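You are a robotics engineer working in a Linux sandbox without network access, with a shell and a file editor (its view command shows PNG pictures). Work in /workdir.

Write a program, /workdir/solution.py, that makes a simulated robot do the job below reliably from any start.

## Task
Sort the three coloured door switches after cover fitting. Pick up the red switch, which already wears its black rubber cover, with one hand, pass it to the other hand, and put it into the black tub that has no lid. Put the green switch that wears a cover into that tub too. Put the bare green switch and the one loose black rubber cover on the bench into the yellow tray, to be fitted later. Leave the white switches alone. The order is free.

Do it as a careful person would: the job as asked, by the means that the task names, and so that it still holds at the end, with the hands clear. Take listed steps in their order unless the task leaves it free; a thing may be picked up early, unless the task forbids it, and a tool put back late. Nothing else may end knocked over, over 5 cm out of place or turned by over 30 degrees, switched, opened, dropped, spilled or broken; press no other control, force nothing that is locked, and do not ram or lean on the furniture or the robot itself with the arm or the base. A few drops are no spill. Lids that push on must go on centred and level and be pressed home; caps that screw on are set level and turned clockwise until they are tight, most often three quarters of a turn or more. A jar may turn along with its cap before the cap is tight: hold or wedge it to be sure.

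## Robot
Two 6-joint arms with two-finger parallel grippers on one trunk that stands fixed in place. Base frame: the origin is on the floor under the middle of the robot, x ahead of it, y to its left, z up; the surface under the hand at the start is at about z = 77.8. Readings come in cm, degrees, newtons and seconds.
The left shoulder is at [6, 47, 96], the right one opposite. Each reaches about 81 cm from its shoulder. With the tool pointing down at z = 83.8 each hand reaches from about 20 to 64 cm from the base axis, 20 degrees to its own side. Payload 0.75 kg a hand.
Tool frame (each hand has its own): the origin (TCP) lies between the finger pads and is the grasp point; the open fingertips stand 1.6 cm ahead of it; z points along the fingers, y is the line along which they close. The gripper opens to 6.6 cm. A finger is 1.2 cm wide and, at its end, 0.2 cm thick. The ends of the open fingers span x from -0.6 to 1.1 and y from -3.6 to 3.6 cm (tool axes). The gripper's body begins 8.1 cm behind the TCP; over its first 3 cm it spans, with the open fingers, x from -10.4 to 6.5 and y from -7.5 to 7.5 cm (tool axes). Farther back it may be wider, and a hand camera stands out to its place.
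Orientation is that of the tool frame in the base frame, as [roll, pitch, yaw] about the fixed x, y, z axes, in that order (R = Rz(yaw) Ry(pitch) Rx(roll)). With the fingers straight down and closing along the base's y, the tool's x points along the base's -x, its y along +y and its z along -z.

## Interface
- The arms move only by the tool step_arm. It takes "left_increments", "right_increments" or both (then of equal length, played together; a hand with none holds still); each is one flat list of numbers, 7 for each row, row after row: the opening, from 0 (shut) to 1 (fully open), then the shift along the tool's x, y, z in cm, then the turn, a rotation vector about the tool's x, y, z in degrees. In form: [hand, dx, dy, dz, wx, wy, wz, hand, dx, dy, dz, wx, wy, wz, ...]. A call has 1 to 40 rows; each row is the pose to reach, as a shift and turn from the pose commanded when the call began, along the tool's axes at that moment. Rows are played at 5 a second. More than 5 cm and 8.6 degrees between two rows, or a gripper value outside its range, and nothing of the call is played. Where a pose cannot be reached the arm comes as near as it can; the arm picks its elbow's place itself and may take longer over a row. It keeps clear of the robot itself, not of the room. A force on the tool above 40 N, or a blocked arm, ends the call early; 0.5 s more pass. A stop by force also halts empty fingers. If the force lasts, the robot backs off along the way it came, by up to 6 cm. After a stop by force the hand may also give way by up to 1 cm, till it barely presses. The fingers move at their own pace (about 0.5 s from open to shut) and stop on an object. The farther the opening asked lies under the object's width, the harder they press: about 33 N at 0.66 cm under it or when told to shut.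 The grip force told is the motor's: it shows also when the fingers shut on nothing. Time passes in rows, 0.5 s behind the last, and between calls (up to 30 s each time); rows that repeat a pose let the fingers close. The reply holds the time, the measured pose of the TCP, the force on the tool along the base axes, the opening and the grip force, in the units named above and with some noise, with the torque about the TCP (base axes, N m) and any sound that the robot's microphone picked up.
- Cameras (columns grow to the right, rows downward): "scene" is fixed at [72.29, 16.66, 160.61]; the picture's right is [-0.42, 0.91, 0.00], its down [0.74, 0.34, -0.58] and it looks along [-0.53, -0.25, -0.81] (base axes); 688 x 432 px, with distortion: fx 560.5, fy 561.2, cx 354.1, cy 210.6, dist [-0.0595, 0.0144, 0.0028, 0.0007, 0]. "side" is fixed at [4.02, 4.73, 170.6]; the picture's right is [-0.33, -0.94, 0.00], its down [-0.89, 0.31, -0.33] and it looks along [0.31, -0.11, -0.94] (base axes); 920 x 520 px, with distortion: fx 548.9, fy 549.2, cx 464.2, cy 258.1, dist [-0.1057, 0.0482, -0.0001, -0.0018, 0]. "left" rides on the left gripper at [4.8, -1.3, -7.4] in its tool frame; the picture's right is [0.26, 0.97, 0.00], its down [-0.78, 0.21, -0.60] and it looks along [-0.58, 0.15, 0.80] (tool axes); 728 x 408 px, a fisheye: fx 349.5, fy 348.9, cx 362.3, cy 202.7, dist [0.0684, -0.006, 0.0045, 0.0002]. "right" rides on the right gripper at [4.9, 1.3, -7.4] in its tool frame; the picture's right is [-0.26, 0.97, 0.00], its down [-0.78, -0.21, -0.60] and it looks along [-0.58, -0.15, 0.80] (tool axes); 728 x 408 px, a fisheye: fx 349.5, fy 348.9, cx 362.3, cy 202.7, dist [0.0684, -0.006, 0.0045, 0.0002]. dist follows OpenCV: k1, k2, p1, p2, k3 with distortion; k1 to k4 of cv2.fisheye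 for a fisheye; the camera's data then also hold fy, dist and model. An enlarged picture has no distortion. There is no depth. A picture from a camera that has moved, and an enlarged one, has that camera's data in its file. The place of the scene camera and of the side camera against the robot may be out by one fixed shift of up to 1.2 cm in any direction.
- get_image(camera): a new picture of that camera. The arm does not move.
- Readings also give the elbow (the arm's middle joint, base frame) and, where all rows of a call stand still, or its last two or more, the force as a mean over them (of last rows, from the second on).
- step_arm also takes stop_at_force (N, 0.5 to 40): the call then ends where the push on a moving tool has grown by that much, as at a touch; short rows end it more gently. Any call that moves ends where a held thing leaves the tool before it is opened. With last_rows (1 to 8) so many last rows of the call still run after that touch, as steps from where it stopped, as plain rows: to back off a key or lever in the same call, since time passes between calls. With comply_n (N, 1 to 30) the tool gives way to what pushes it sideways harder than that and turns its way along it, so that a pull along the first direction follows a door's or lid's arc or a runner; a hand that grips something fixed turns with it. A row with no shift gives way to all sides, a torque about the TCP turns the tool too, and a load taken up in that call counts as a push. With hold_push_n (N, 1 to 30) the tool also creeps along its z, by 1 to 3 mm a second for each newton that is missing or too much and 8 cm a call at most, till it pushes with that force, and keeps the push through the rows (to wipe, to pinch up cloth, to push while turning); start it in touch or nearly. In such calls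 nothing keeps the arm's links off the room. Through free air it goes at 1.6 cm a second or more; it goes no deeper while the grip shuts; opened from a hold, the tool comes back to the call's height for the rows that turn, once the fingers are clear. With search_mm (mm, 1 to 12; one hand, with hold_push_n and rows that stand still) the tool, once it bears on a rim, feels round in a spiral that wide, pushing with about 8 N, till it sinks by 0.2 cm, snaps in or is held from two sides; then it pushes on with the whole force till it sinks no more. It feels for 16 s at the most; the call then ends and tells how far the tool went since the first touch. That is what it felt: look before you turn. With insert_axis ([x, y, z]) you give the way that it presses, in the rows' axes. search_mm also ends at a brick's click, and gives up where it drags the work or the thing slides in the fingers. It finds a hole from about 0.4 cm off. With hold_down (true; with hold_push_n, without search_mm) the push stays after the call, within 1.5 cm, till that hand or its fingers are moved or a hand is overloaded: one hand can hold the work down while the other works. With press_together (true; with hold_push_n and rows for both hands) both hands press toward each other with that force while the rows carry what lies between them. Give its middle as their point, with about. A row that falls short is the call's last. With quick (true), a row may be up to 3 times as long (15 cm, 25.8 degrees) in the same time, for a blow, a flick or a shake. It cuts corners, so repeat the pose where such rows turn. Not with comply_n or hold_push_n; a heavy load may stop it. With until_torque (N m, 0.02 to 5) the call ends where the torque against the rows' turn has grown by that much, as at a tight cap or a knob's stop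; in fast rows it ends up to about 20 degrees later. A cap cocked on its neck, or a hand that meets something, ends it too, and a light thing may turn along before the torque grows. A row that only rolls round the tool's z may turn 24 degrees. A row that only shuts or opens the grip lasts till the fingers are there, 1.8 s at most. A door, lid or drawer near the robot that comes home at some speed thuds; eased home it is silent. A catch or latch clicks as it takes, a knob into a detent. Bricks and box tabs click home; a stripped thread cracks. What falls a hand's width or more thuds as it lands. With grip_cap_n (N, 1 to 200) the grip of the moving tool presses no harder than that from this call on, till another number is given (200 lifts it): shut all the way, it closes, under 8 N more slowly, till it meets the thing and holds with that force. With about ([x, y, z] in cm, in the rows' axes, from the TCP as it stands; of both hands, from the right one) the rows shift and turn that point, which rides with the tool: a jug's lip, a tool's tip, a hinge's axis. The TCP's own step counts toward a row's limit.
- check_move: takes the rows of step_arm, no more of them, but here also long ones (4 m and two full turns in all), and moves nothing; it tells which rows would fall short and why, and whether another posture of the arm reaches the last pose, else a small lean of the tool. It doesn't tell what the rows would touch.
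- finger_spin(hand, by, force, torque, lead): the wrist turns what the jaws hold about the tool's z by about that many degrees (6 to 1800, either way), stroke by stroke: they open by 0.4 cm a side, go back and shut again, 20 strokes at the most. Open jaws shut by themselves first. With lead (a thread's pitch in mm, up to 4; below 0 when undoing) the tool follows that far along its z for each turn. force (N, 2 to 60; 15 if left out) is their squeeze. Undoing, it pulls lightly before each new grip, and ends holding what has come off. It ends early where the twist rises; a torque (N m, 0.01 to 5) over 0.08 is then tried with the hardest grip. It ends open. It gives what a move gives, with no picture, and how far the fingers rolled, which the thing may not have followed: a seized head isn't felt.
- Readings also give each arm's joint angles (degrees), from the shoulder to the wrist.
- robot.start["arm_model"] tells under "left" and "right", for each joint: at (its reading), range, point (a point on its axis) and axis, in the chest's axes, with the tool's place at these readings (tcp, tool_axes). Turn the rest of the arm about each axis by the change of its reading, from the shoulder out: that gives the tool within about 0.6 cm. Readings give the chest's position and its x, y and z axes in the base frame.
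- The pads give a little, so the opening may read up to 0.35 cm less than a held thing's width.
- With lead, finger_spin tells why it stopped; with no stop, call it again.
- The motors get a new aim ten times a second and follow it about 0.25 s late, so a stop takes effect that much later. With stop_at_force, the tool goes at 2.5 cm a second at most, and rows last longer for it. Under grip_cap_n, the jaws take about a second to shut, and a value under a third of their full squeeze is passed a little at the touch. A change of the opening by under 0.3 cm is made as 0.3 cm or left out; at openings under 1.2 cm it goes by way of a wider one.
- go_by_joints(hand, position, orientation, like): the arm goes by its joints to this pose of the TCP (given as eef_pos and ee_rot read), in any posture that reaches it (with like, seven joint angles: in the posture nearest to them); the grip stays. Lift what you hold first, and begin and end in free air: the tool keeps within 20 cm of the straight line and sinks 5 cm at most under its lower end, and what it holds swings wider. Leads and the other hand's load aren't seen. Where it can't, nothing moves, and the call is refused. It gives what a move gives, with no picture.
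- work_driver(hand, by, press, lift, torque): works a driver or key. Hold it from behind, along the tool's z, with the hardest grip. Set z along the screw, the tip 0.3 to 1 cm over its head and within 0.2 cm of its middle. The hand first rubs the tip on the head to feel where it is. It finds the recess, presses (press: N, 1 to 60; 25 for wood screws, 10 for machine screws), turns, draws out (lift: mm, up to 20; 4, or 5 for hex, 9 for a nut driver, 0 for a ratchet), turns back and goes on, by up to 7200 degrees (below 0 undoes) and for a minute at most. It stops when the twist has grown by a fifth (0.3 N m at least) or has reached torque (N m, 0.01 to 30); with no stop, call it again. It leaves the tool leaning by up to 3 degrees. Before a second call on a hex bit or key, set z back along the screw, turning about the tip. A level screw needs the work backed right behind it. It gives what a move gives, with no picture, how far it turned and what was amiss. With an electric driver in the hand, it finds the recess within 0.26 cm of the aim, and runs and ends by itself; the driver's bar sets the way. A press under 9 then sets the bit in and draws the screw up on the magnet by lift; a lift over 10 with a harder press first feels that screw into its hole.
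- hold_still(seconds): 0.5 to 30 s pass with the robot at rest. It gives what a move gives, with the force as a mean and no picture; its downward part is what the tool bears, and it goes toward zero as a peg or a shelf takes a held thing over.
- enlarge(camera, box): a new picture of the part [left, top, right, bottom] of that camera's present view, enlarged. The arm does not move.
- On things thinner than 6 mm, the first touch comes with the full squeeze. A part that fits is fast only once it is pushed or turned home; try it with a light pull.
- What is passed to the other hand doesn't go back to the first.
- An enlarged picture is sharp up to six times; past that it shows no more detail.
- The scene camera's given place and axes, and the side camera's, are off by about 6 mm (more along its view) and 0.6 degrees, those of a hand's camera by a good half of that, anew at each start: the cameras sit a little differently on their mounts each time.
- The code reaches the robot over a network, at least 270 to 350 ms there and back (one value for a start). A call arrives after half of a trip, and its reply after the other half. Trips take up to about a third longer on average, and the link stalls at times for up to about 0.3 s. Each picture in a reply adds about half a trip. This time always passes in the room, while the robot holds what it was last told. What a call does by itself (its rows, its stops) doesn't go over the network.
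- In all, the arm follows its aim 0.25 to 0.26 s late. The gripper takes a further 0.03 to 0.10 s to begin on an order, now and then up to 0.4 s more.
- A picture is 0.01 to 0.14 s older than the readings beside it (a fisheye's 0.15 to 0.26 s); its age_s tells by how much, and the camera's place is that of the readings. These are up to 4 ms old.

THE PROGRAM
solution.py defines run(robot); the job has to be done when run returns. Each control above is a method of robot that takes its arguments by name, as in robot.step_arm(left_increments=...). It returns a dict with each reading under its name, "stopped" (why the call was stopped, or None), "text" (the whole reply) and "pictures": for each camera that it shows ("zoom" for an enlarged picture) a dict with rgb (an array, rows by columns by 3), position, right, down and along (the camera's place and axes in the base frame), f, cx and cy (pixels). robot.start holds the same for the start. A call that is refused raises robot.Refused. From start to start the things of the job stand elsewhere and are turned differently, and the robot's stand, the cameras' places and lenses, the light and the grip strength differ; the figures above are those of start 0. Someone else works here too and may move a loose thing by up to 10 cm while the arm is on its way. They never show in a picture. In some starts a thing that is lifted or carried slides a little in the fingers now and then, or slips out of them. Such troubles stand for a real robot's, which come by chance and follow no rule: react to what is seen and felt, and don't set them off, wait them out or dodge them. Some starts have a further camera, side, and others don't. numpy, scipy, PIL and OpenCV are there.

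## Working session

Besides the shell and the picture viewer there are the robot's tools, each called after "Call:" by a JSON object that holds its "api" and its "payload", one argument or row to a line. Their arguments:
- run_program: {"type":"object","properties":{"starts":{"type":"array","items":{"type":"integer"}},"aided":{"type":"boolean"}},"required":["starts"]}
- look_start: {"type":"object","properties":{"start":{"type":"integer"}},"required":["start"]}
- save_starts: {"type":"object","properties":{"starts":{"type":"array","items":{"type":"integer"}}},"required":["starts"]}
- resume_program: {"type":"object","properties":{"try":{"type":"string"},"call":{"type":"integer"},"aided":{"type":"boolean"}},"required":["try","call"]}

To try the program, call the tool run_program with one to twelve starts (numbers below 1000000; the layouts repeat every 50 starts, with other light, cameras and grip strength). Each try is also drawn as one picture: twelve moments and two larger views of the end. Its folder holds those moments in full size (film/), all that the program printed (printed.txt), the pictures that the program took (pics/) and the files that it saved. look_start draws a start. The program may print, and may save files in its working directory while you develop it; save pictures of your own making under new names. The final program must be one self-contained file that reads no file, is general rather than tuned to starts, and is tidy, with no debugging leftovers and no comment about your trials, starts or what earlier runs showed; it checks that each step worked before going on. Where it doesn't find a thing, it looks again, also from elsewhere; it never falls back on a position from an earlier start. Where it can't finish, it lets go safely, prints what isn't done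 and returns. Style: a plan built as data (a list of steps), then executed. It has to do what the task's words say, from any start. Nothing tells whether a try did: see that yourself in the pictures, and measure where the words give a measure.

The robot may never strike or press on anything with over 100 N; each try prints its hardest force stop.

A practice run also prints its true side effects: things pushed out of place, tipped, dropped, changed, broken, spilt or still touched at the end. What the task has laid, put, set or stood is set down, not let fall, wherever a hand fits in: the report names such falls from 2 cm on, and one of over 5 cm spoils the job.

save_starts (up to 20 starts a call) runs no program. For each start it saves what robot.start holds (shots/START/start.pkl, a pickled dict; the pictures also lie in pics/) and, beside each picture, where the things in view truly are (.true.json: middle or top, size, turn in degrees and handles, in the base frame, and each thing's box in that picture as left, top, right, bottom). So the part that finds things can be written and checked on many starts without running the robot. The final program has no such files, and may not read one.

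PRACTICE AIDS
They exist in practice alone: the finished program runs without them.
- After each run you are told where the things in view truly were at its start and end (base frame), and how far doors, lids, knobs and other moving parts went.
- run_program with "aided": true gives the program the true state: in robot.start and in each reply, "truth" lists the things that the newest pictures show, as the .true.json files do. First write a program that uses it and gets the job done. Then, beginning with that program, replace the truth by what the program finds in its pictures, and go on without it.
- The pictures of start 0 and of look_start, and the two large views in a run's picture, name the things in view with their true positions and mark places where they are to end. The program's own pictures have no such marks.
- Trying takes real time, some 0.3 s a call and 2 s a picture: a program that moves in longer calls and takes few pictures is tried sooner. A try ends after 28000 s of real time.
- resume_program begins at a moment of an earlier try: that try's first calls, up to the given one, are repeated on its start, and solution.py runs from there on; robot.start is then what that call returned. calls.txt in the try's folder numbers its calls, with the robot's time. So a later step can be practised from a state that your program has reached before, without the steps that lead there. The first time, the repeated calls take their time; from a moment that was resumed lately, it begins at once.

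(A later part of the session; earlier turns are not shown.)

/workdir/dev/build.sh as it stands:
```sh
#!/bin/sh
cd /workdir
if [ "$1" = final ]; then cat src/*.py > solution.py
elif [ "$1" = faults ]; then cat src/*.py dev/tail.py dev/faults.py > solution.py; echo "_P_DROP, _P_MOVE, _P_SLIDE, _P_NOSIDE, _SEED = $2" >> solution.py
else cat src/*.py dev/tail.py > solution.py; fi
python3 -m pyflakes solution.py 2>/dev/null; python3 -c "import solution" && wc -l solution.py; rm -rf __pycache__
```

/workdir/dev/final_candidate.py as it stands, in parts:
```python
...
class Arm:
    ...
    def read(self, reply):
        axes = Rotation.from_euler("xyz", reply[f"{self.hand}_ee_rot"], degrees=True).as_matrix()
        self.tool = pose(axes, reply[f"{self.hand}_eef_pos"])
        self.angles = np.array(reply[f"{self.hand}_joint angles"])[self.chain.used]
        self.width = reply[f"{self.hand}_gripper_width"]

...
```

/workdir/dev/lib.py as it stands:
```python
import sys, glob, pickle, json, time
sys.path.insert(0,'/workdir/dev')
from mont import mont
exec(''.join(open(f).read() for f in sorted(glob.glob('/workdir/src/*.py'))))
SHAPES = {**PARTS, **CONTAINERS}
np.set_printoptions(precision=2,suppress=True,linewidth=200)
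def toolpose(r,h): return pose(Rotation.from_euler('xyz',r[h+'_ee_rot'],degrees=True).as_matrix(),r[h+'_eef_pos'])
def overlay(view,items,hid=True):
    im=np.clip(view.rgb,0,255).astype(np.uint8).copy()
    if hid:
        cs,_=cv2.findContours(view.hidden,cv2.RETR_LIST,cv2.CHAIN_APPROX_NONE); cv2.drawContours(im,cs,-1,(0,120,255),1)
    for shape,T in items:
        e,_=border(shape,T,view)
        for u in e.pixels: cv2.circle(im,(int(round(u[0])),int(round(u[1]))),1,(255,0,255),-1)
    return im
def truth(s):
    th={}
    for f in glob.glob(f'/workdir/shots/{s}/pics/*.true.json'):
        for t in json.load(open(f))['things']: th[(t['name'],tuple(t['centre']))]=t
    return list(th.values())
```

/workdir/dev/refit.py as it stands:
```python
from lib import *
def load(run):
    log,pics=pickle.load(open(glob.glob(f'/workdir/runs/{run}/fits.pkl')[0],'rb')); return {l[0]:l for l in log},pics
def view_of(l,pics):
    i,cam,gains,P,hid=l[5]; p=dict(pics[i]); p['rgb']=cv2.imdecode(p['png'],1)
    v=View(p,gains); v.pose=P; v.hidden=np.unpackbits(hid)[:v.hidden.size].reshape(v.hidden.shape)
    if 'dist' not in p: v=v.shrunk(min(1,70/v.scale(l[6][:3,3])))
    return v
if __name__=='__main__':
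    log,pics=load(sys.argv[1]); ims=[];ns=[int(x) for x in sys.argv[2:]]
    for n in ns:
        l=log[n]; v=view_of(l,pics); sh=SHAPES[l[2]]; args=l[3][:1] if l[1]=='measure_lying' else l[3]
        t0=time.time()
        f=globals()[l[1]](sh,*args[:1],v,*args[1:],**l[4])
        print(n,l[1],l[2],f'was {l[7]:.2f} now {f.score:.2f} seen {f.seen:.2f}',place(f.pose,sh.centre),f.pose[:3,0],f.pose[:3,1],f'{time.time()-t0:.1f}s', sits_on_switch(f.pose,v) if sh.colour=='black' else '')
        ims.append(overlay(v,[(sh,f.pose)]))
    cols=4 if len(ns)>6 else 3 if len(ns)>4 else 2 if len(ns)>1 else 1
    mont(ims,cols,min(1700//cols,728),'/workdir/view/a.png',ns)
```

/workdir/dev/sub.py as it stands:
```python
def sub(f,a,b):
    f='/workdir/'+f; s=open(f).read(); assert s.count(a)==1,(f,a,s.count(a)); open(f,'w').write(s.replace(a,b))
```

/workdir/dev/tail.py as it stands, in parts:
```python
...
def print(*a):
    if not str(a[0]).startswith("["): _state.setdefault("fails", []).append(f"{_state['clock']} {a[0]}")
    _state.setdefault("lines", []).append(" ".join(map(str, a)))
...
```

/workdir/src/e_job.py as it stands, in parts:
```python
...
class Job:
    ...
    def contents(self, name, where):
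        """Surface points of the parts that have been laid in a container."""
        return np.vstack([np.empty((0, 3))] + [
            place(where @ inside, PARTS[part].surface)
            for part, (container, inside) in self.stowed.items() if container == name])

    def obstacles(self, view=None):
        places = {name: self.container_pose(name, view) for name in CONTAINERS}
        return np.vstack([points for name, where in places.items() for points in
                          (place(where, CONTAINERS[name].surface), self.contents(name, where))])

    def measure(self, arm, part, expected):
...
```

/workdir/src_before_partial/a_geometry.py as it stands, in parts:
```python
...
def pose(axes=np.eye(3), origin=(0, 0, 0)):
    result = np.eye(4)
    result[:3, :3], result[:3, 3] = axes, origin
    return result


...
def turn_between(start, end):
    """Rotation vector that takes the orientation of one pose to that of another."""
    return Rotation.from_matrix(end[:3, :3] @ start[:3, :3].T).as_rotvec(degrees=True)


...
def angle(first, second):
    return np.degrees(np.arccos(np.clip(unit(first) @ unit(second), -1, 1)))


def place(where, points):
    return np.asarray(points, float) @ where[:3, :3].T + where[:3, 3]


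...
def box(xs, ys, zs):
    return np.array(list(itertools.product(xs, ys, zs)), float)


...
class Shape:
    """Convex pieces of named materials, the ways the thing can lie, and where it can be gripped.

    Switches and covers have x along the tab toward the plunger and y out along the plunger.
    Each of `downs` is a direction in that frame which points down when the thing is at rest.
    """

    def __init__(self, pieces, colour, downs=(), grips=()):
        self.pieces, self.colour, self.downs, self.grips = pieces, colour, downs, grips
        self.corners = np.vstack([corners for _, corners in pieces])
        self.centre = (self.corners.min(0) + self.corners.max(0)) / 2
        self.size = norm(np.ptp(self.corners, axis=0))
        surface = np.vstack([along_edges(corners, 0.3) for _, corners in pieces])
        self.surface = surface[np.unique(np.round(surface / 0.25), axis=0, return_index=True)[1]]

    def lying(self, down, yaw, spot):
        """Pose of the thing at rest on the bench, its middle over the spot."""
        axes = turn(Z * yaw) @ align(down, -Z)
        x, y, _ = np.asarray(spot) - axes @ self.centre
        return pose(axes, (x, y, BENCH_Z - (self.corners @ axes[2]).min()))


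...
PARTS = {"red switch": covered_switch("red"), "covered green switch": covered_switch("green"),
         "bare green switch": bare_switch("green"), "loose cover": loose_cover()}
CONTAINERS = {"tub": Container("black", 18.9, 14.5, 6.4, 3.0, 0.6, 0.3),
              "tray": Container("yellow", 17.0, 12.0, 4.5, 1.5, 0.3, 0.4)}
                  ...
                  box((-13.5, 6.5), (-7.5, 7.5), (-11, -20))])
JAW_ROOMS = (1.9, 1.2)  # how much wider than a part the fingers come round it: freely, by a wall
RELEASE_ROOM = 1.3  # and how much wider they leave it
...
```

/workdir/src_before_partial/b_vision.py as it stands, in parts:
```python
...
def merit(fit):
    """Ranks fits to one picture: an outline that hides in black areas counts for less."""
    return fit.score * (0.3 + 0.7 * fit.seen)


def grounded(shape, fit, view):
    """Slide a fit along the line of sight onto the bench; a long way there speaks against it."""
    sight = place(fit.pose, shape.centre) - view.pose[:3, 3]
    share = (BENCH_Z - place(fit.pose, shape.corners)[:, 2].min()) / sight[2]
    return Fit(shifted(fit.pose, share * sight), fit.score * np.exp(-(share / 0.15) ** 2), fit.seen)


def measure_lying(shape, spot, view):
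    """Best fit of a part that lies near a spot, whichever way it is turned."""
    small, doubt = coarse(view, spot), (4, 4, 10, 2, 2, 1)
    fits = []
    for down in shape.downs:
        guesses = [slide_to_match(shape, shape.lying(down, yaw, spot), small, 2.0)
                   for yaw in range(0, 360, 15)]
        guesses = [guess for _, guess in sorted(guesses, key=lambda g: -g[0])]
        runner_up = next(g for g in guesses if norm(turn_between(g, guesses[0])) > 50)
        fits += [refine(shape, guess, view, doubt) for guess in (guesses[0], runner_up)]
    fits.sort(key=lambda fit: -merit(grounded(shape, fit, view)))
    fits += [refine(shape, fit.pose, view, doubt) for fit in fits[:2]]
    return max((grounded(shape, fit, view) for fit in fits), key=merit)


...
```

```bash
cd /workdir; python3 - <<'EOF'
import pickle, numpy as np
np.set_printoptions(precision=2,suppress=True,linewidth=200)
R=pickle.load(open('dev/t22.pkl','rb'))
ratio=lambda r:r[4][0]/r[4][1:].max()
R.sort(key=ratio)
clean=[r for r in R if r[0][:3] not in ('012','013','014')]
print(len(clean),'clean; ratio quantiles',np.percentile([ratio(r) for r in clean],[0,5,25,50,75]))
for r in clean[:14]: print(r[0],r[1],'y_z %.2f'%r[2],r[3],r[4],'%.2f'%ratio(r))
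print('fault runs')
for r in R:
    if r not in clean if False else r[0][:3] in ('012','013','014') and 0.55<ratio(r)<1.15: print(r[0],r[1],'y_z %.2f'%r[2],r[3],r[4],'%.2f'%ratio(r))
EOF
```

```text
65 clean; ratio quantiles [1.01 1.05 1.1  1.18 1.23]
018_start4232 53 y_z 1.00 [45.52 35.76 78.87] [0.64 0.6  0.6  0.43 0.25 0.26 0.64] 1.01
019_start5132 35 y_z 1.00 [45.06 32.39 78.91] [0.52 0.51 0.43 0.37 0.29 0.26 0.4 ] 1.03
019_start5132 78 y_z 1.00 [45.08 32.39 78.92] [0.56 0.54 0.44 0.35 0.32 0.28 0.52] 1.04
018_start4232 106 y_z 1.00 [45.65 35.83 78.88] [0.76 0.69 0.72 0.5  0.43 0.36 0.46] 1.05
019_start4232 42 y_z 1.00 [44.4  33.28 78.9 ] [0.78 0.74 0.72 0.47 0.4  0.4  0.41] 1.05
006_start0 37 y_z 1.00 [29.74 18.28 79.05] [0.88 0.83 0.72 0.51 0.4  0.42 0.44] 1.06
015_start633 21 y_z 1.00 [29.48 -4.57 78.87] [0.93 0.87 0.77 0.8  0.4  0.47 0.56] 1.06
015_start1028 21 y_z 1.00 [29.75 -4.73 78.85] [0.96 0.9  0.8  0.83 0.49 0.48 0.49] 1.07
019_start4232 85 y_z 1.00 [44.44 33.27 78.93] [0.79 0.74 0.72 0.46 0.41 0.42 0.53] 1.08
008_start10 25 y_z 0.99 [31.11  5.5  79.1 ] [0.97 0.9  0.75 0.63 0.48 0.5  0.56] 1.08
010_start24 25 y_z 1.00 [30.33  1.24 78.9 ] [0.94 0.87 0.72 0.54 0.46 0.51 0.5 ] 1.08
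008_start5 21 y_z 1.00 [34.85  0.46 78.81] [0.93 0.86 0.76 0.78 0.39 0.46 0.47] 1.08
009_start16 23 y_z 1.00 [29.38  6.02 78.86] [0.96 0.88 0.71 0.54 0.51 0.5  0.46] 1.09
015_start238 21 y_z 1.00 [35.13  1.05 78.82] [0.92 0.84 0.73 0.73 0.38 0.41 0.39] 1.09
fault runs
013_start27 61 y_z -0.93 [28.94 15.6  78.4 ] [0.43 0.78 0.67 0.57 0.6  0.75 0.28] 0.55
013_start27 118 y_z 0.01 [ 49.28 -19.58  79.03] [0.49 0.62 0.48 0.5  0.55 0.89 0.23] 0.55
013_start30 126 y_z 0.03 [41.97  3.87 78.94] [0.23 0.24 0.42 0.4  0.39 0.34 0.34] 0.56
013_start30 160 y_z 0.01 [ 43.01 -21.62  78.93] [0.51 0.73 0.48 0.57 0.65 0.92 0.22] 0.56
013_start30 183 y_z 0.01 [ 42.98 -21.61  78.93] [0.52 0.77 0.47 0.57 0.51 0.92 0.22] 0.57
013_start30 121 y_z 0.01 [ 42.97 -21.6   78.92] [0.52 0.73 0.48 0.56 0.49 0.92 0.17] 0.57
013_start30 89 y_z 0.01 [ 42.97 -21.62  78.93] [0.53 0.73 0.49 0.56 0.5  0.91 0.24] 0.58
013_start27 140 y_z -0.96 [29.24 14.29 78.49] [0.51 0.81 0.6  0.61 0.69 0.51 0.14] 0.63
013_start27 103 y_z -0.96 [29.22 14.29 78.49] [0.52 0.81 0.61 0.6  0.68 0.5  0.15] 0.64
013_start27 66 y_z -0.96 [29.26 14.27 78.49] [0.52 0.8  0.6  0.61 0.68 0.51 0.16] 0.64
013_start27 46 y_z -0.15 [27.45 12.64 78.95] [0.63 0.6  0.93 0.45 0.68 0.67 0.76] 0.68
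013_start27 99 y_z 0.02 [ 46.55 -17.6   78.93] [0.61 0.85 0.51 0.52 0.64 0.85 0.15] 0.72
013_start30 95 y_z -0.96 [41.65 25.14 78.49] [0.44 0.61 0.3  0.33 0.27 0.28 0.41] 0.73
013_start27 62 y_z 0.01 [ 46.54 -17.6   78.93] [0.61 0.78 0.53 0.52 0.62 0.83 0.14] 0.73
013_start27 77 y_z 0.01 [ 46.53 -17.59  78.93] [0.62 0.78 0.51 0.52 0.64 0.85 0.22] 0.74
013_start27 136 y_z 0.01 [ 46.59 -17.57  78.93] [0.62 0.79 0.51 0.54 0.63 0.85 0.22] 0.74
013_start30 123 y_z -0.96 [41.4  24.78 78.48] [0.47 0.62 0.26 0.39 0.36 0.3  0.31] 0.77
013_start27 114 y_z -0.96 [ 46.94 -17.57  78.52] [0.65 0.83 0.53 0.51 0.63 0.84 0.22] 0.77
013_start30 162 y_z -0.96 [41.39 24.77 78.48] [0.47 0.61 0.31 0.38 0.36 0.32 0.31] 0.77
013_start30 91 y_z -0.96 [41.41 24.77 78.47] [0.47 0.61 0.32 0.42 0.35 0.31 0.2 ] 0.77
013_start30 102 y_z -0.96 [41.2  25.02 78.47] [0.5  0.64 0.37 0.23 0.31 0.44 0.16] 0.78
013_start27 135 y_z -0.93 [28.95 15.59 78.42] [0.57 0.73 0.56 0.63 0.73 0.69 0.21] 0.79
013_start27 138 y_z -0.96 [28.44 13.66 78.48] [0.66 0.82 0.47 0.72 0.53 0.45 0.42] 0.81
013_start27 134 y_z -0.95 [27.7  13.47 78.46] [0.69 0.85 0.64 0.42 0.55 0.55 0.55] 0.81
013_start27 97 y_z -0.95 [27.7  13.45 78.46] [0.71 0.85 0.64 0.43 0.53 0.49 0.58] 0.83
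013_start30 176 y_z -0.95 [41.42 24.8  78.48] [0.76 0.9  0.41 0.63 0.35 0.32 0.53] 0.85
013_start30 136 y_z -0.95 [41.42 24.81 78.48] [0.76 0.89 0.37 0.6  0.34 0.36 0.52] 0.85
013_start30 101 y_z -0.93 [40.6  24.09 78.43] [0.49 0.58 0.34 0.45 0.46 0.44 0.21] 0.85
013_start30 153 y_z -0.95 [41.4  24.82 78.47] [0.76 0.89 0.36 0.61 0.34 0.35 0.52] 0.85
013_start30 70 y_z -0.96 [41.33 24.41 78.52] [0.73 0.86 0.41 0.55 0.38 0.36 0.4 ] 0.85
013_start27 60 y_z -0.95 [27.67 13.45 78.45] [0.73 0.86 0.66 0.43 0.55 0.54 0.57] 0.85
013_start30 82 y_z -0.95 [41.38 24.84 78.48] [0.76 0.9  0.37 0.64 0.34 0.33 0.53] 0.85
013_start27 113 y_z 0.02 [29.39 16.01 78.94] [0.56 0.5  0.56 0.55 0.66 0.58 0.35] 0.86
013_start30 72 y_z -0.95 [41.28 24.71 78.49] [0.76 0.88 0.38 0.63 0.39 0.39 0.52] 0.86
013_start27 64 y_z -0.96 [28.45 13.67 78.49] [0.72 0.81 0.52 0.69 0.54 0.44 0.47] 0.88
013_start27 101 y_z -0.96 [28.45 13.69 78.49] [0.74 0.84 0.48 0.68 0.5  0.46 0.45] 0.89
013_start30 114 y_z -0.95 [41.41 24.83 78.47] [0.8  0.9  0.41 0.6  0.33 0.35 0.52] 0.89
013_start30 99 y_z -0.95 [41.18 24.53 78.48] [0.79 0.88 0.41 0.73 0.4  0.43 0.48] 0.90
013_start30 112 y_z -0.95 [41.47 24.57 78.46] [0.79 0.87 0.39 0.53 0.3  0.33 0.5 ] 0.90
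013_start30 151 y_z -0.95 [41.45 24.54 78.47] [0.79 0.86 0.37 0.55 0.3  0.34 0.5 ] 0.91
013_start30 174 y_z -0.95 [41.47 24.52 78.47] [0.79 0.86 0.38 0.54 0.3  0.33 0.5 ] 0.92
013_start30 80 y_z -0.95 [41.47 24.54 78.47] [0.79 0.86 0.37 0.54 0.31 0.33 0.48] 0.92
013_start30 134 y_z -0.95 [41.46 24.54 78.47] [0.79 0.86 0.37 0.54 0.3  0.34 0.49] 0.92
013_start27 67 y_z -0.95 [27.68 14.1  78.45] [0.91 0.98 0.44 0.42 0.45 0.39 0.54] 0.93
013_start27 141 y_z -0.95 [27.71 14.05 78.45] [0.91 0.98 0.46 0.42 0.45 0.26 0.52] 0.93
013_start27 104 y_z -0.95 [27.7  14.09 78.44] [0.92 0.98 0.45 0.42 0.45 0.39 0.55] 0.93
013_start30 93 y_z 0.00 [38.87  3.89 78.91] [0.53 0.32 0.57 0.55 0.54 0.37 0.47] 0.94
013_start30 166 y_z -0.95 [41.18 24.2  78.43] [0.84 0.9  0.42 0.45 0.31 0.31 0.49] 0.94
013_start30 165 y_z -0.95 [41.17 24.2  78.44] [0.85 0.9  0.5  0.47 0.32 0.31 0.49] 0.94
013_start30 125 y_z 1.00 [39.47  3.82 78.8 ] [0.53 0.2  0.53 0.56 0.53 0.34 0.36] 0.95
013_start30 164 y_z 0.98 [41.93 25.68 79.25] [0.62 0.61 0.3  0.28 0.27 0.24 0.4 ] 1.01
014_start27 23 y_z 1.00 [35.01 -0.65 78.89] [0.86 0.83 0.51 0.74 0.38 0.51 0.45] 1.04
013_start31 21 y_z 1.00 [31.7   0.35 78.86] [0.93 0.89 0.81 0.57 0.54 0.53 0.66] 1.04
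013_start30 143 y_z 0.99 [56.94 -9.02 79.04] [0.54 0.33 0.52 0.47 0.43 0.41 0.43] 1.05
013_start31 22 y_z 1.00 [30.49 -0.5  78.8 ] [0.96 0.78 0.91 0.5  0.59 0.51 0.57] 1.06
013_start27 31 y_z 1.00 [34.98 -0.7  78.84] [0.98 0.91 0.61 0.81 0.47 0.5  0.49] 1.08
012_start29 60 y_z 1.00 [43.71 20.82 78.89] [0.74 0.69 0.56 0.41 0.28 0.34 0.49] 1.08
013_start27 30 y_z 1.00 [34.78 -1.19 78.98] [0.95 0.85 0.88 0.58 0.59 0.51 0.52] 1.08
014_start34 22 y_z 1.00 [28.97  4.93 78.84] [0.97 0.88 0.88 0.57 0.51 0.51 0.65] 1.10
012_start28 33 y_z 1.00 [29.77 -4.7  78.82] [0.97 0.88 0.76 0.75 0.35 0.46 0.57] 1.10
014_start34 23 y_z 1.00 [29.32  4.92 78.92] [0.99 0.89 0.72 0.57 0.53 0.48 0.46] 1.12
013_start30 38 y_z 1.00 [30.35 -3.62 78.85] [0.94 0.83 0.5  0.73 0.33 0.37 0.45] 1.14
014_start30 25 y_z 1.00 [30.35 -3.6  78.84] [0.93 0.81 0.7  0.72 0.43 0.41 0.38] 1.15
```

```bash
cd /workdir; cp -r src src_run020; python3 - <<'EOF'
import sys; sys.path.insert(0,'dev')
from sub import sub
sub('src/b_vision.py', '''    """Best fit of a part that lies near a spot, whichever way it is turned."""
    small, doubt''', '''    """Best fit of a part that lies near a spot, whichever way it is turned.

    From above, two resting sides can look alike; the part's first side then has the benefit.
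    """
    def rank(fit):
        on_first_side = angle(fit.pose[:3, :3] @ shape.downs[0], -Z) < 15
        return merit(fit) * (1 if on_first_side else 0.93)

    small, doubt''')
sub('src/b_vision.py', "    fits.sort(key=lambda fit: -merit(grounded(shape, fit, view)))", "    fits.sort(key=lambda fit: -rank(grounded(shape, fit, view)))")
sub('src/b_vision.py', "    return max((grounded(shape, fit, view) for fit in fits), key=merit)", "    return max((grounded(shape, fit, view) for fit in fits), key=rank)")
sub('src/a_geometry.py', '''    Each of `downs` is a direction in that frame which points down when the thing is at rest.
''', '''    Each of `downs` is a direction in that frame which points down when the thing is at rest; the
    steadiest comes first.
''')
sub('src/a_geometry.py', '''JAW_ROOMS = (1.9''', '''PLATFORM = box((12, 15, 18), range(-58, 59), [84])  # the front of the plate that carries the arms
JAW_ROOMS = (1.9''')
sub('src/e_job.py', '''        return np.vstack([points for name, where in places.items() for points in
                          (place(where, CONTAINERS[name].surface), self.contents(name, where))])
''', '''        walls = [place(where, CONTAINERS[name].surface) for name, where in places.items()]
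        laid = [self.contents(name, where) for name, where in places.items()]
        return np.vstack([PLATFORM] + walls + laid)
''')
EOF
diff -r src_run020 src; sh dev/build.sh
cat > dev/t23.py <<'EOF'
# every logged measure_lying of the fault-free runs, again with the new ranking
import sys; sys.path.insert(0,'/workdir/dev')
from refit import *
from multiprocessing import Pool
cv2.setNumThreads(1)
def job(run):
    log,pics=load(run); res=[]
    for n,l in log.items():
        if l[1]=='measure_lying' and l[5] and l[7]>0.45:
            f=measure_lying(PARTS[l[2]],l[3][0],view_of(l,pics))
            res.append((run,n,l[2],l[5][1],l[7],f.score,f.seen,norm(turn_between(f.pose,l[6]))))
    return res
if __name__=='__main__':
    runs=[f.split('/')[-2] for f in sorted(glob.glob('/workdir/runs/01[4589]*/fits.pkl'))]
    with Pool(2) as p: R=sum(p.map(job,runs,1),[])
    print(len(R),'fits')
    for r in R:
        if r[7]>10 or abs(r[4]-r[5])>0.1: print(r[:4],'was %.2f now %.2f seen %.2f turned %.0f'%r[4:])
EOF
OMP_NUM_THREADS=1 timeout 560 python3 dev/t23.py
```

```text
diff -r src_run020/a_geometry.py src/a_geometry.py
123c123,124
<     Each of `downs` is a direction in that frame which points down when the thing is at rest.
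---
>     Each of `downs` is a direction in that frame which points down when the thing is at rest; the
>     steadiest comes first.
219a221
> PLATFORM = box((12, 15, 18), range(-58, 59), [84])  # the front of the plate that carries the arms
diff -r src_run020/b_vision.py src/b_vision.py
290c290,297
<     """Best fit of a part that lies near a spot, whichever way it is turned."""
---
>     """Best fit of a part that lies near a spot, whichever way it is turned.
> 
>     From above, two resting sides can look alike; the part's first side then has the benefit.
>     """
>     def rank(fit):
>         on_first_side = angle(fit.pose[:3, :3] @ shape.downs[0], -Z) < 15
>         return merit(fit) * (1 if on_first_side else 0.93)
> 
299c306
<     fits.sort(key=lambda fit: -merit(grounded(shape, fit, view)))
---
>     fits.sort(key=lambda fit: -rank(grounded(shape, fit, view)))
301c308
<     return max((grounded(shape, fit, view) for fit in fits), key=merit)
---
>     return max((grounded(shape, fit, view) for fit in fits), key=rank)
diff -r src_run020/e_job.py src/e_job.py
168,169c168,170
<         return np.vstack([points for name, where in places.items() for points in
<                           (place(where, CONTAINERS[name].surface), self.contents(name, where))])
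---
>         walls = [place(where, CONTAINERS[name].surface) for name, where in places.items()]
>         laid = [self.contents(name, where) for name, where in places.items()]
>         return np.vstack([PLATFORM] + walls + laid)
1618 solution.py
354 fits
('014_start27', 22, 'loose cover', 'side') was 0.84 now 0.84 seen 1.00 turned 178
('014_start36', 3, 'bare green switch', 'scene') was 0.74 now 0.62 seen 1.00 turned 1
('014_start36', 18, 'bare green switch', 'scene') was 0.80 now 0.68 seen 1.00 turned 1
('014_start37', 3, 'bare green switch', 'scene') was 0.64 now 0.53 seen 1.00 turned 1
('014_start37', 10, 'bare green switch', 'scene') was 0.66 now 0.53 seen 1.00 turned 1
('014_start37', 12, 'bare green switch', 'left') was 0.86 now 0.76 seen 1.00 turned 1
('015_start238', 3, 'bare green switch', 'scene') was 0.79 now 0.66 seen 1.00 turned 1
('015_start330', 3, 'bare green switch', 'scene') was 0.78 now 0.67 seen 1.00 turned 0
('015_start55532', 4, 'bare green switch', 'scene') was 0.85 now 0.74 seen 1.00 turned 0
('015_start55532', 6, 'bare green switch', 'left') was 0.80 now 0.68 seen 1.00 turned 1
('015_start633', 33, 'loose cover', 'scene') was 0.57 now 0.53 seen 1.00 turned 177
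('015_start88835', 4, 'bare green switch', 'scene') was 0.75 now 0.55 seen 0.26 turned 0
('018_start1707', 3, 'bare green switch', 'scene') was 0.60 now 0.48 seen 0.92 turned 0
('018_start1808', 3, 'bare green switch', 'scene') was 0.63 now 0.49 seen 0.91 turned 0
('018_start1909', 79, 'loose cover', 'scene') was 0.72 now 0.72 seen 1.00 turned 128
('018_start3727', 3, 'bare green switch', 'scene') was 0.85 now 0.72 seen 1.00 turned 0
('018_start3828', 3, 'bare green switch', 'scene') was 0.69 now 0.57 seen 0.90 turned 1
('018_start4232', 7, 'bare green switch', 'scene') was 0.84 now 0.74 seen 1.00 turned 0
('018_start4434', 5, 'bare green switch', 'left') was 0.89 now 0.78 seen 1.00 turned 0
('018_start4434', 34, 'loose cover', 'scene') was 0.69 now 0.68 seen 1.00 turned 122
('018_start4434', 75, 'loose cover', 'scene') was 0.69 now 0.68 seen 1.00 turned 123
('019_start4232', 7, 'bare green switch', 'scene') was 0.84 now 0.73 seen 1.00 turned 0
('019_start5103', 80, 'loose cover', 'scene') was 0.65 now 0.53 seen 1.00 turned 172
('019_start5132', 3, 'bare green switch', 'scene') was 0.74 now 0.60 seen 1.00 turned 1
```

```bash
cd /workdir; cat > dev/t24.py <<'EOF'
import sys; sys.path.insert(0,'/workdir/dev')
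from refit import *
old={}; exec(''.join(open(f).read() for f in sorted(glob.glob('/workdir/src_run020/*.py'))),old)
for run,n in (('014_start27',22),('014_start37',3),('015_start633',33),('015_start88835',4),('018_start1707',3),('018_start1909',79),('018_start4434',34),('019_start5103',80),('019_start5132',3)):
    log,pics=load(run); l=log[n]; v=view_of(l,pics)
    a=old['measure_lying'](old['PARTS'][l[2]],l[3][0],v); b=measure_lying(PARTS[l[2]],l[3][0],v)
    print(run,n,l[2],'logged %.2f up %.2f | old code %.2f up %.2f | new code %.2f up %.2f'%(l[7],l[6][2,1],a.score,a.pose[2,1],b.score,b.pose[2,1]))
EOF
python3 dev/t24.py
```

```text
014_start27 22 loose cover logged 0.84 up -0.95 | old code 0.84 up 1.00 | new code 0.84 up 1.00
014_start37 3 bare green switch logged 0.64 up -0.01 | old code 0.53 up -0.02 | new code 0.53 up -0.02
015_start633 33 loose cover logged 0.57 up 1.00 | old code 0.53 up 1.00 | new code 0.53 up 1.00
015_start88835 4 bare green switch logged 0.75 up 0.02 | old code 0.55 up 0.02 | new code 0.55 up 0.02
018_start1707 3 bare green switch logged 0.60 up -0.02 | old code 0.48 up -0.03 | new code 0.48 up -0.03
018_start1909 79 loose cover logged 0.72 up -0.64 | old code 0.72 up -0.64 | new code 0.72 up 1.00
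018_start4434 34 loose cover logged 0.69 up -0.56 | old code 0.70 up -0.56 | new code 0.68 up 1.00
019_start5103 80 loose cover logged 0.65 up -0.92 | old code 0.53 up 1.00 | new code 0.53 up 1.00
019_start5132 3 bare green switch logged 0.74 up 0.04 | old code 0.60 up 0.03 | new code 0.60 up 0.03
```

Call:
{"api": "run_program", "payload": {
  "starts": [43,6143,6244]
}}

```text
start 43: the program ran to its end; ended at 358 s after 182 calls; force stops 0; side effects: none; picture: runs/022_start43/film.png
truly, at the start (base frame, cm): red master switch middle [36.1, -18.4, 78.9], turned -90.0 degrees; upper black tub middle [45.5, 0.9, 81.1], turned -90.0 degrees; green master switch middle [45.1, -16.4, 78.9], turned -90.0 degrees; green master switch middle [31.2, 10.6, 78.6], turned -90.0 degrees; yellow rework tray middle [39.9, 23.8, 80.0], turned 11.0 degrees; rubber cover middle [30.0, 0.6, 78.6], turned -90.0 degrees; cover's boot middle [33.4, -17.0, 78.9], slid to 0.0 (shut 0.0, open 0.4); cover's boot middle [30.0, 2.0, 79.6], slid to 0.0 (shut 0.0, open 0.4); rubber cover middle [34.4, -18.4, 78.9], turned -90.0 degrees; switch plunger middle [29.3, 12.0, 78.7], slid to 0.0 (shut 0.0, open 0.8); cover's boot middle [42.4, -15.0, 78.9], slid to 0.0 (shut 0.0, open 0.4); rubber cover middle [43.4, -16.4, 78.9], turned -90.0 degrees
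truly, at the end (base frame, cm): red master switch middle [46.5, 5.1, 79.9], turned -27.0 degrees; upper black tub middle [45.4, 0.7, 81.1], turned -90.0 degrees; green master switch middle [42.1, -0.1, 79.0], turned 179.0 degrees; green master switch middle [37.0, 22.4, 79.0], turned -156.0 degrees; yellow rework tray middle [39.7, 23.8, 80.0], turned 11.0 degrees; rubber cover middle [42.9, 23.7, 79.0], turned -94.0 degrees; switch plunger middle [37.5, 24.7, 79.1], slid to 0.0 (shut 0.0, open 0.8); cover's boot middle [43.0, 25.1, 80.0], slid to 0.0 (shut 0.0, open 0.4); bare door switch middle [55.4, -36.8, 79.8], turned -52.0 degrees; switch plunger middle [56.5, -32.6, 78.9], slid to 0.0 (shut 0.0, open 0.8); bare door switch middle [57.5, -35.1, 78.8], turned 169.0 degrees; bare door switch middle [58.7, -31.7, 78.8], turned 75.0 degrees; switch plunger middle [58.5, -37.3, 78.9], slid to 0.0 (shut 0.0, open 0.8); switch plunger middle [60.5, -36.6, 81.1], slid to 0.01 (shut 0.0, open 0.8); bare door switch middle [59.9, -28.7, 80.8], turned 90.0 degrees; bare door switch middle [59.2, -33.1, 80.2], turned -103.0 degrees
truly, parts that move: cover's boot slides from 0 (shut) to 4 (open) mm: 0 at the start, 0 to 0 on the way, 0 at the end; switch plunger slides from 0 (shut) to 8 (open) mm: 0 at the start, 0 to 0.1 on the way, 0.1 at the end
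352.1 All four parts are sorted.

start 6143: the program ran to its end; ended at 375 s after 186 calls; force stops 0; side effects: none; picture: runs/022_start6143/film.png
truly, at the start (base frame, cm): red master switch middle [36.1, -18.4, 78.9], turned -90.0 degrees; upper black tub middle [45.5, 0.9, 81.1], turned -90.0 degrees; green master switch middle [45.1, -16.4, 78.9], turned -90.0 degrees; green master switch middle [31.2, 10.6, 78.6], turned -90.0 degrees; yellow rework tray middle [39.9, 23.8, 80.0], turned 11.0 degrees; rubber cover middle [30.0, 0.6, 78.6], turned -90.0 degrees; cover's boot middle [33.4, -17.0, 78.9], slid to 0.0 (shut 0.0, open 0.4); rubber cover middle [34.4, -18.4, 78.9], turned -90.0 degrees; cover's boot middle [42.4, -15.0, 78.9], slid to 0.0 (shut 0.0, open 0.4); rubber cover middle [43.4, -16.4, 78.9], turned -90.0 degrees; cover's boot middle [30.0, 2.0, 79.6], slid to 0.0 (shut 0.0, open 0.4); switch plunger middle [29.3, 12.0, 78.7], slid to 0.0 (shut 0.0, open 0.8); bare door switch middle [58.3, -27.1, 78.8], turned 70.0 degrees; bare door switch middle [59.9, -28.8, 80.8], turned 90.0 degrees; switch plunger middle [56.5, -32.6, 78.9], slid to 0.0 (shut 0.0, open 0.8); bare door switch middle [61.2, -24.7, 78.8], turned -75.0 degrees
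truly, at the end (base frame, cm): red master switch middle [48.3, 5.8, 80.4], turned -14.0 degrees; upper black tub middle [45.5, 0.8, 81.1], turned -90.0 degrees; green master switch middle [44.6, 0.7, 79.3], turned -93.0 degrees; green master switch middle [37.3, 22.4, 79.0], turned -155.0 degrees; yellow rework tray middle [40.2, 23.9, 80.0], turned 12.0 degrees; rubber cover middle [43.3, 24.1, 79.0], turned -91.0 degrees; switch plunger middle [37.7, 24.8, 79.1], slid to 0.0 (shut 0.0, open 0.8); cover's boot middle [43.3, 25.5, 80.0], slid to 0.0 (shut 0.0, open 0.4); bare door switch middle [55.4, -36.9, 79.8], turned -52.0 degrees; switch plunger middle [56.5, -32.6, 78.9], slid to 0.0 (shut 0.0, open 0.8); bare door switch middle [57.5, -35.2, 78.8], turned 169.0 degrees; bare door switch middle [58.7, -31.8, 78.8], turned 75.0 degrees; switch plunger middle [58.5, -37.4, 78.9], slid to 0.0 (shut 0.0, open 0.8); switch plunger middle [60.5, -36.6, 81.1], slid to 0.01 (shut 0.0, open 0.8); bare door switch middle [59.9, -28.8, 80.8], turned 90.0 degrees; bare door switch middle [59.2, -33.1, 80.2], turned -103.0 degrees
truly, parts that move: cover's boot slides from 0 (shut) to 4 (open) mm: 0 at the start, 0 to 0.3 on the way, 0 at the end; switch plunger slides from 0 (shut) to 8 (open) mm: 0 at the start, 0 to 0.1 on the way, 0.1 at the end
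368.4 All four parts are sorted.

start 6244: the program ran to its end; ended at 356 s after 186 calls; force stops 0; side effects: none; picture: runs/022_start6244/film.png
truly, at the start (base frame, cm): red master switch middle [36.1, -23.4, 78.9], turned -90.0 degrees; upper black tub middle [45.5, -4.1, 81.1], turned -90.0 degrees; green master switch middle [45.1, -21.4, 78.9], turned -90.0 degrees; green master switch middle [31.2, 5.6, 78.6], turned -90.0 degrees; yellow rework tray middle [33.4, 22.3, 80.0], turned -30.0 degrees; rubber cover middle [30.0, -4.4, 78.6], turned -90.0 degrees; cover's boot middle [33.4, -22.0, 78.9], slid to 0.0 (shut 0.0, open 0.4); switch plunger middle [29.3, 7.0, 78.7], slid to 0.0 (shut 0.0, open 0.8); rubber cover middle [34.4, -23.4, 78.9], turned -90.0 degrees; cover's boot middle [30.0, -3.0, 79.6], slid to 0.0 (shut 0.0, open 0.4); cover's boot middle [42.4, -20.0, 78.9], slid to 0.0 (shut 0.0, open 0.4); rubber cover middle [43.4, -21.4, 78.9], turned -90.0 degrees; bare door switch middle [58.3, -32.1, 78.8], turned 70.0 degrees; bare door switch middle [59.9, -33.7, 80.8], turned 90.0 degrees; bare door switch middle [61.2, -29.7, 78.8], turned -75.0 degrees; switch plunger middle [62.7, -27.8, 78.9], slid to 0.0 (shut 0.0, open 0.8)
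truly, at the end (base frame, cm): red master switch middle [45.5, -2.2, 80.6], turned -48.0 degrees; upper black tub middle [45.4, -4.3, 81.1], turned -89.0 degrees; green master switch middle [42.6, -5.1, 79.2], turned 175.0 degrees; green master switch middle [35.7, 19.3, 79.0], turned -36.0 degrees; yellow rework tray middle [33.5, 22.2, 80.0], turned -29.0 degrees; rubber cover middle [30.9, 23.5, 79.0], turned -124.0 degrees; cover's boot middle [31.7, 24.6, 80.0], slid to 0.0 (shut 0.0, open 0.4); switch plunger middle [33.5, 18.5, 79.1], slid to 0.0 (shut 0.0, open 0.8); switch plunger middle [53.5, -41.3, 78.6], slid to 0.01 (shut 0.0, open 0.8); bare door switch middle [55.4, -41.8, 79.8], turned -52.0 degrees; switch plunger middle [56.5, -37.6, 78.9], slid to 0.0 (shut 0.0, open 0.8); bare door switch middle [58.7, -36.7, 78.8], turned 75.0 degrees; bare door switch middle [59.9, -33.7, 80.8], turned 90.0 degrees; bare door switch middle [57.5, -40.1, 78.8], turned 169.0 degrees; bare door switch middle [58.3, -32.1, 78.8], turned 70.0 degrees; bare door switch middle [59.2, -38.1, 80.2], turned -103.0 degrees
truly, parts that move: cover's boot slides from 0 (shut) to 4 (open) mm: 0 at the start, 0 to 0.3 on the way, 0 at the end; switch plunger slides from 0 (shut) to 8 (open) mm: 0 at the start, 0 to 0.1 on the way, 0 at the end
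348.9 All four parts are sorted.
```

```bash
cd /workdir; sh dev/build.sh final; cat src/*.py | cmp - solution.py && echo identical; awk 'length>100' solution.py | wc -l; grep -n -i "trace\|debug\|truth\|open(\|imwrite\|pickle\|start [0-9]\|trial\|earlier run" solution.py; cp solution.py dev/final_candidate.py; md5sum solution.py; for s in 70042 71145 72248 73302 74409 75517 76621 77726 78834 79939; do ls -d runs/*_start$s shots/$s 2>/dev/null; done
```

```text
1535 solution.py
identical
0
8f5000d785e3a2b67cc1af9b6a5a0a52  solution.py
```

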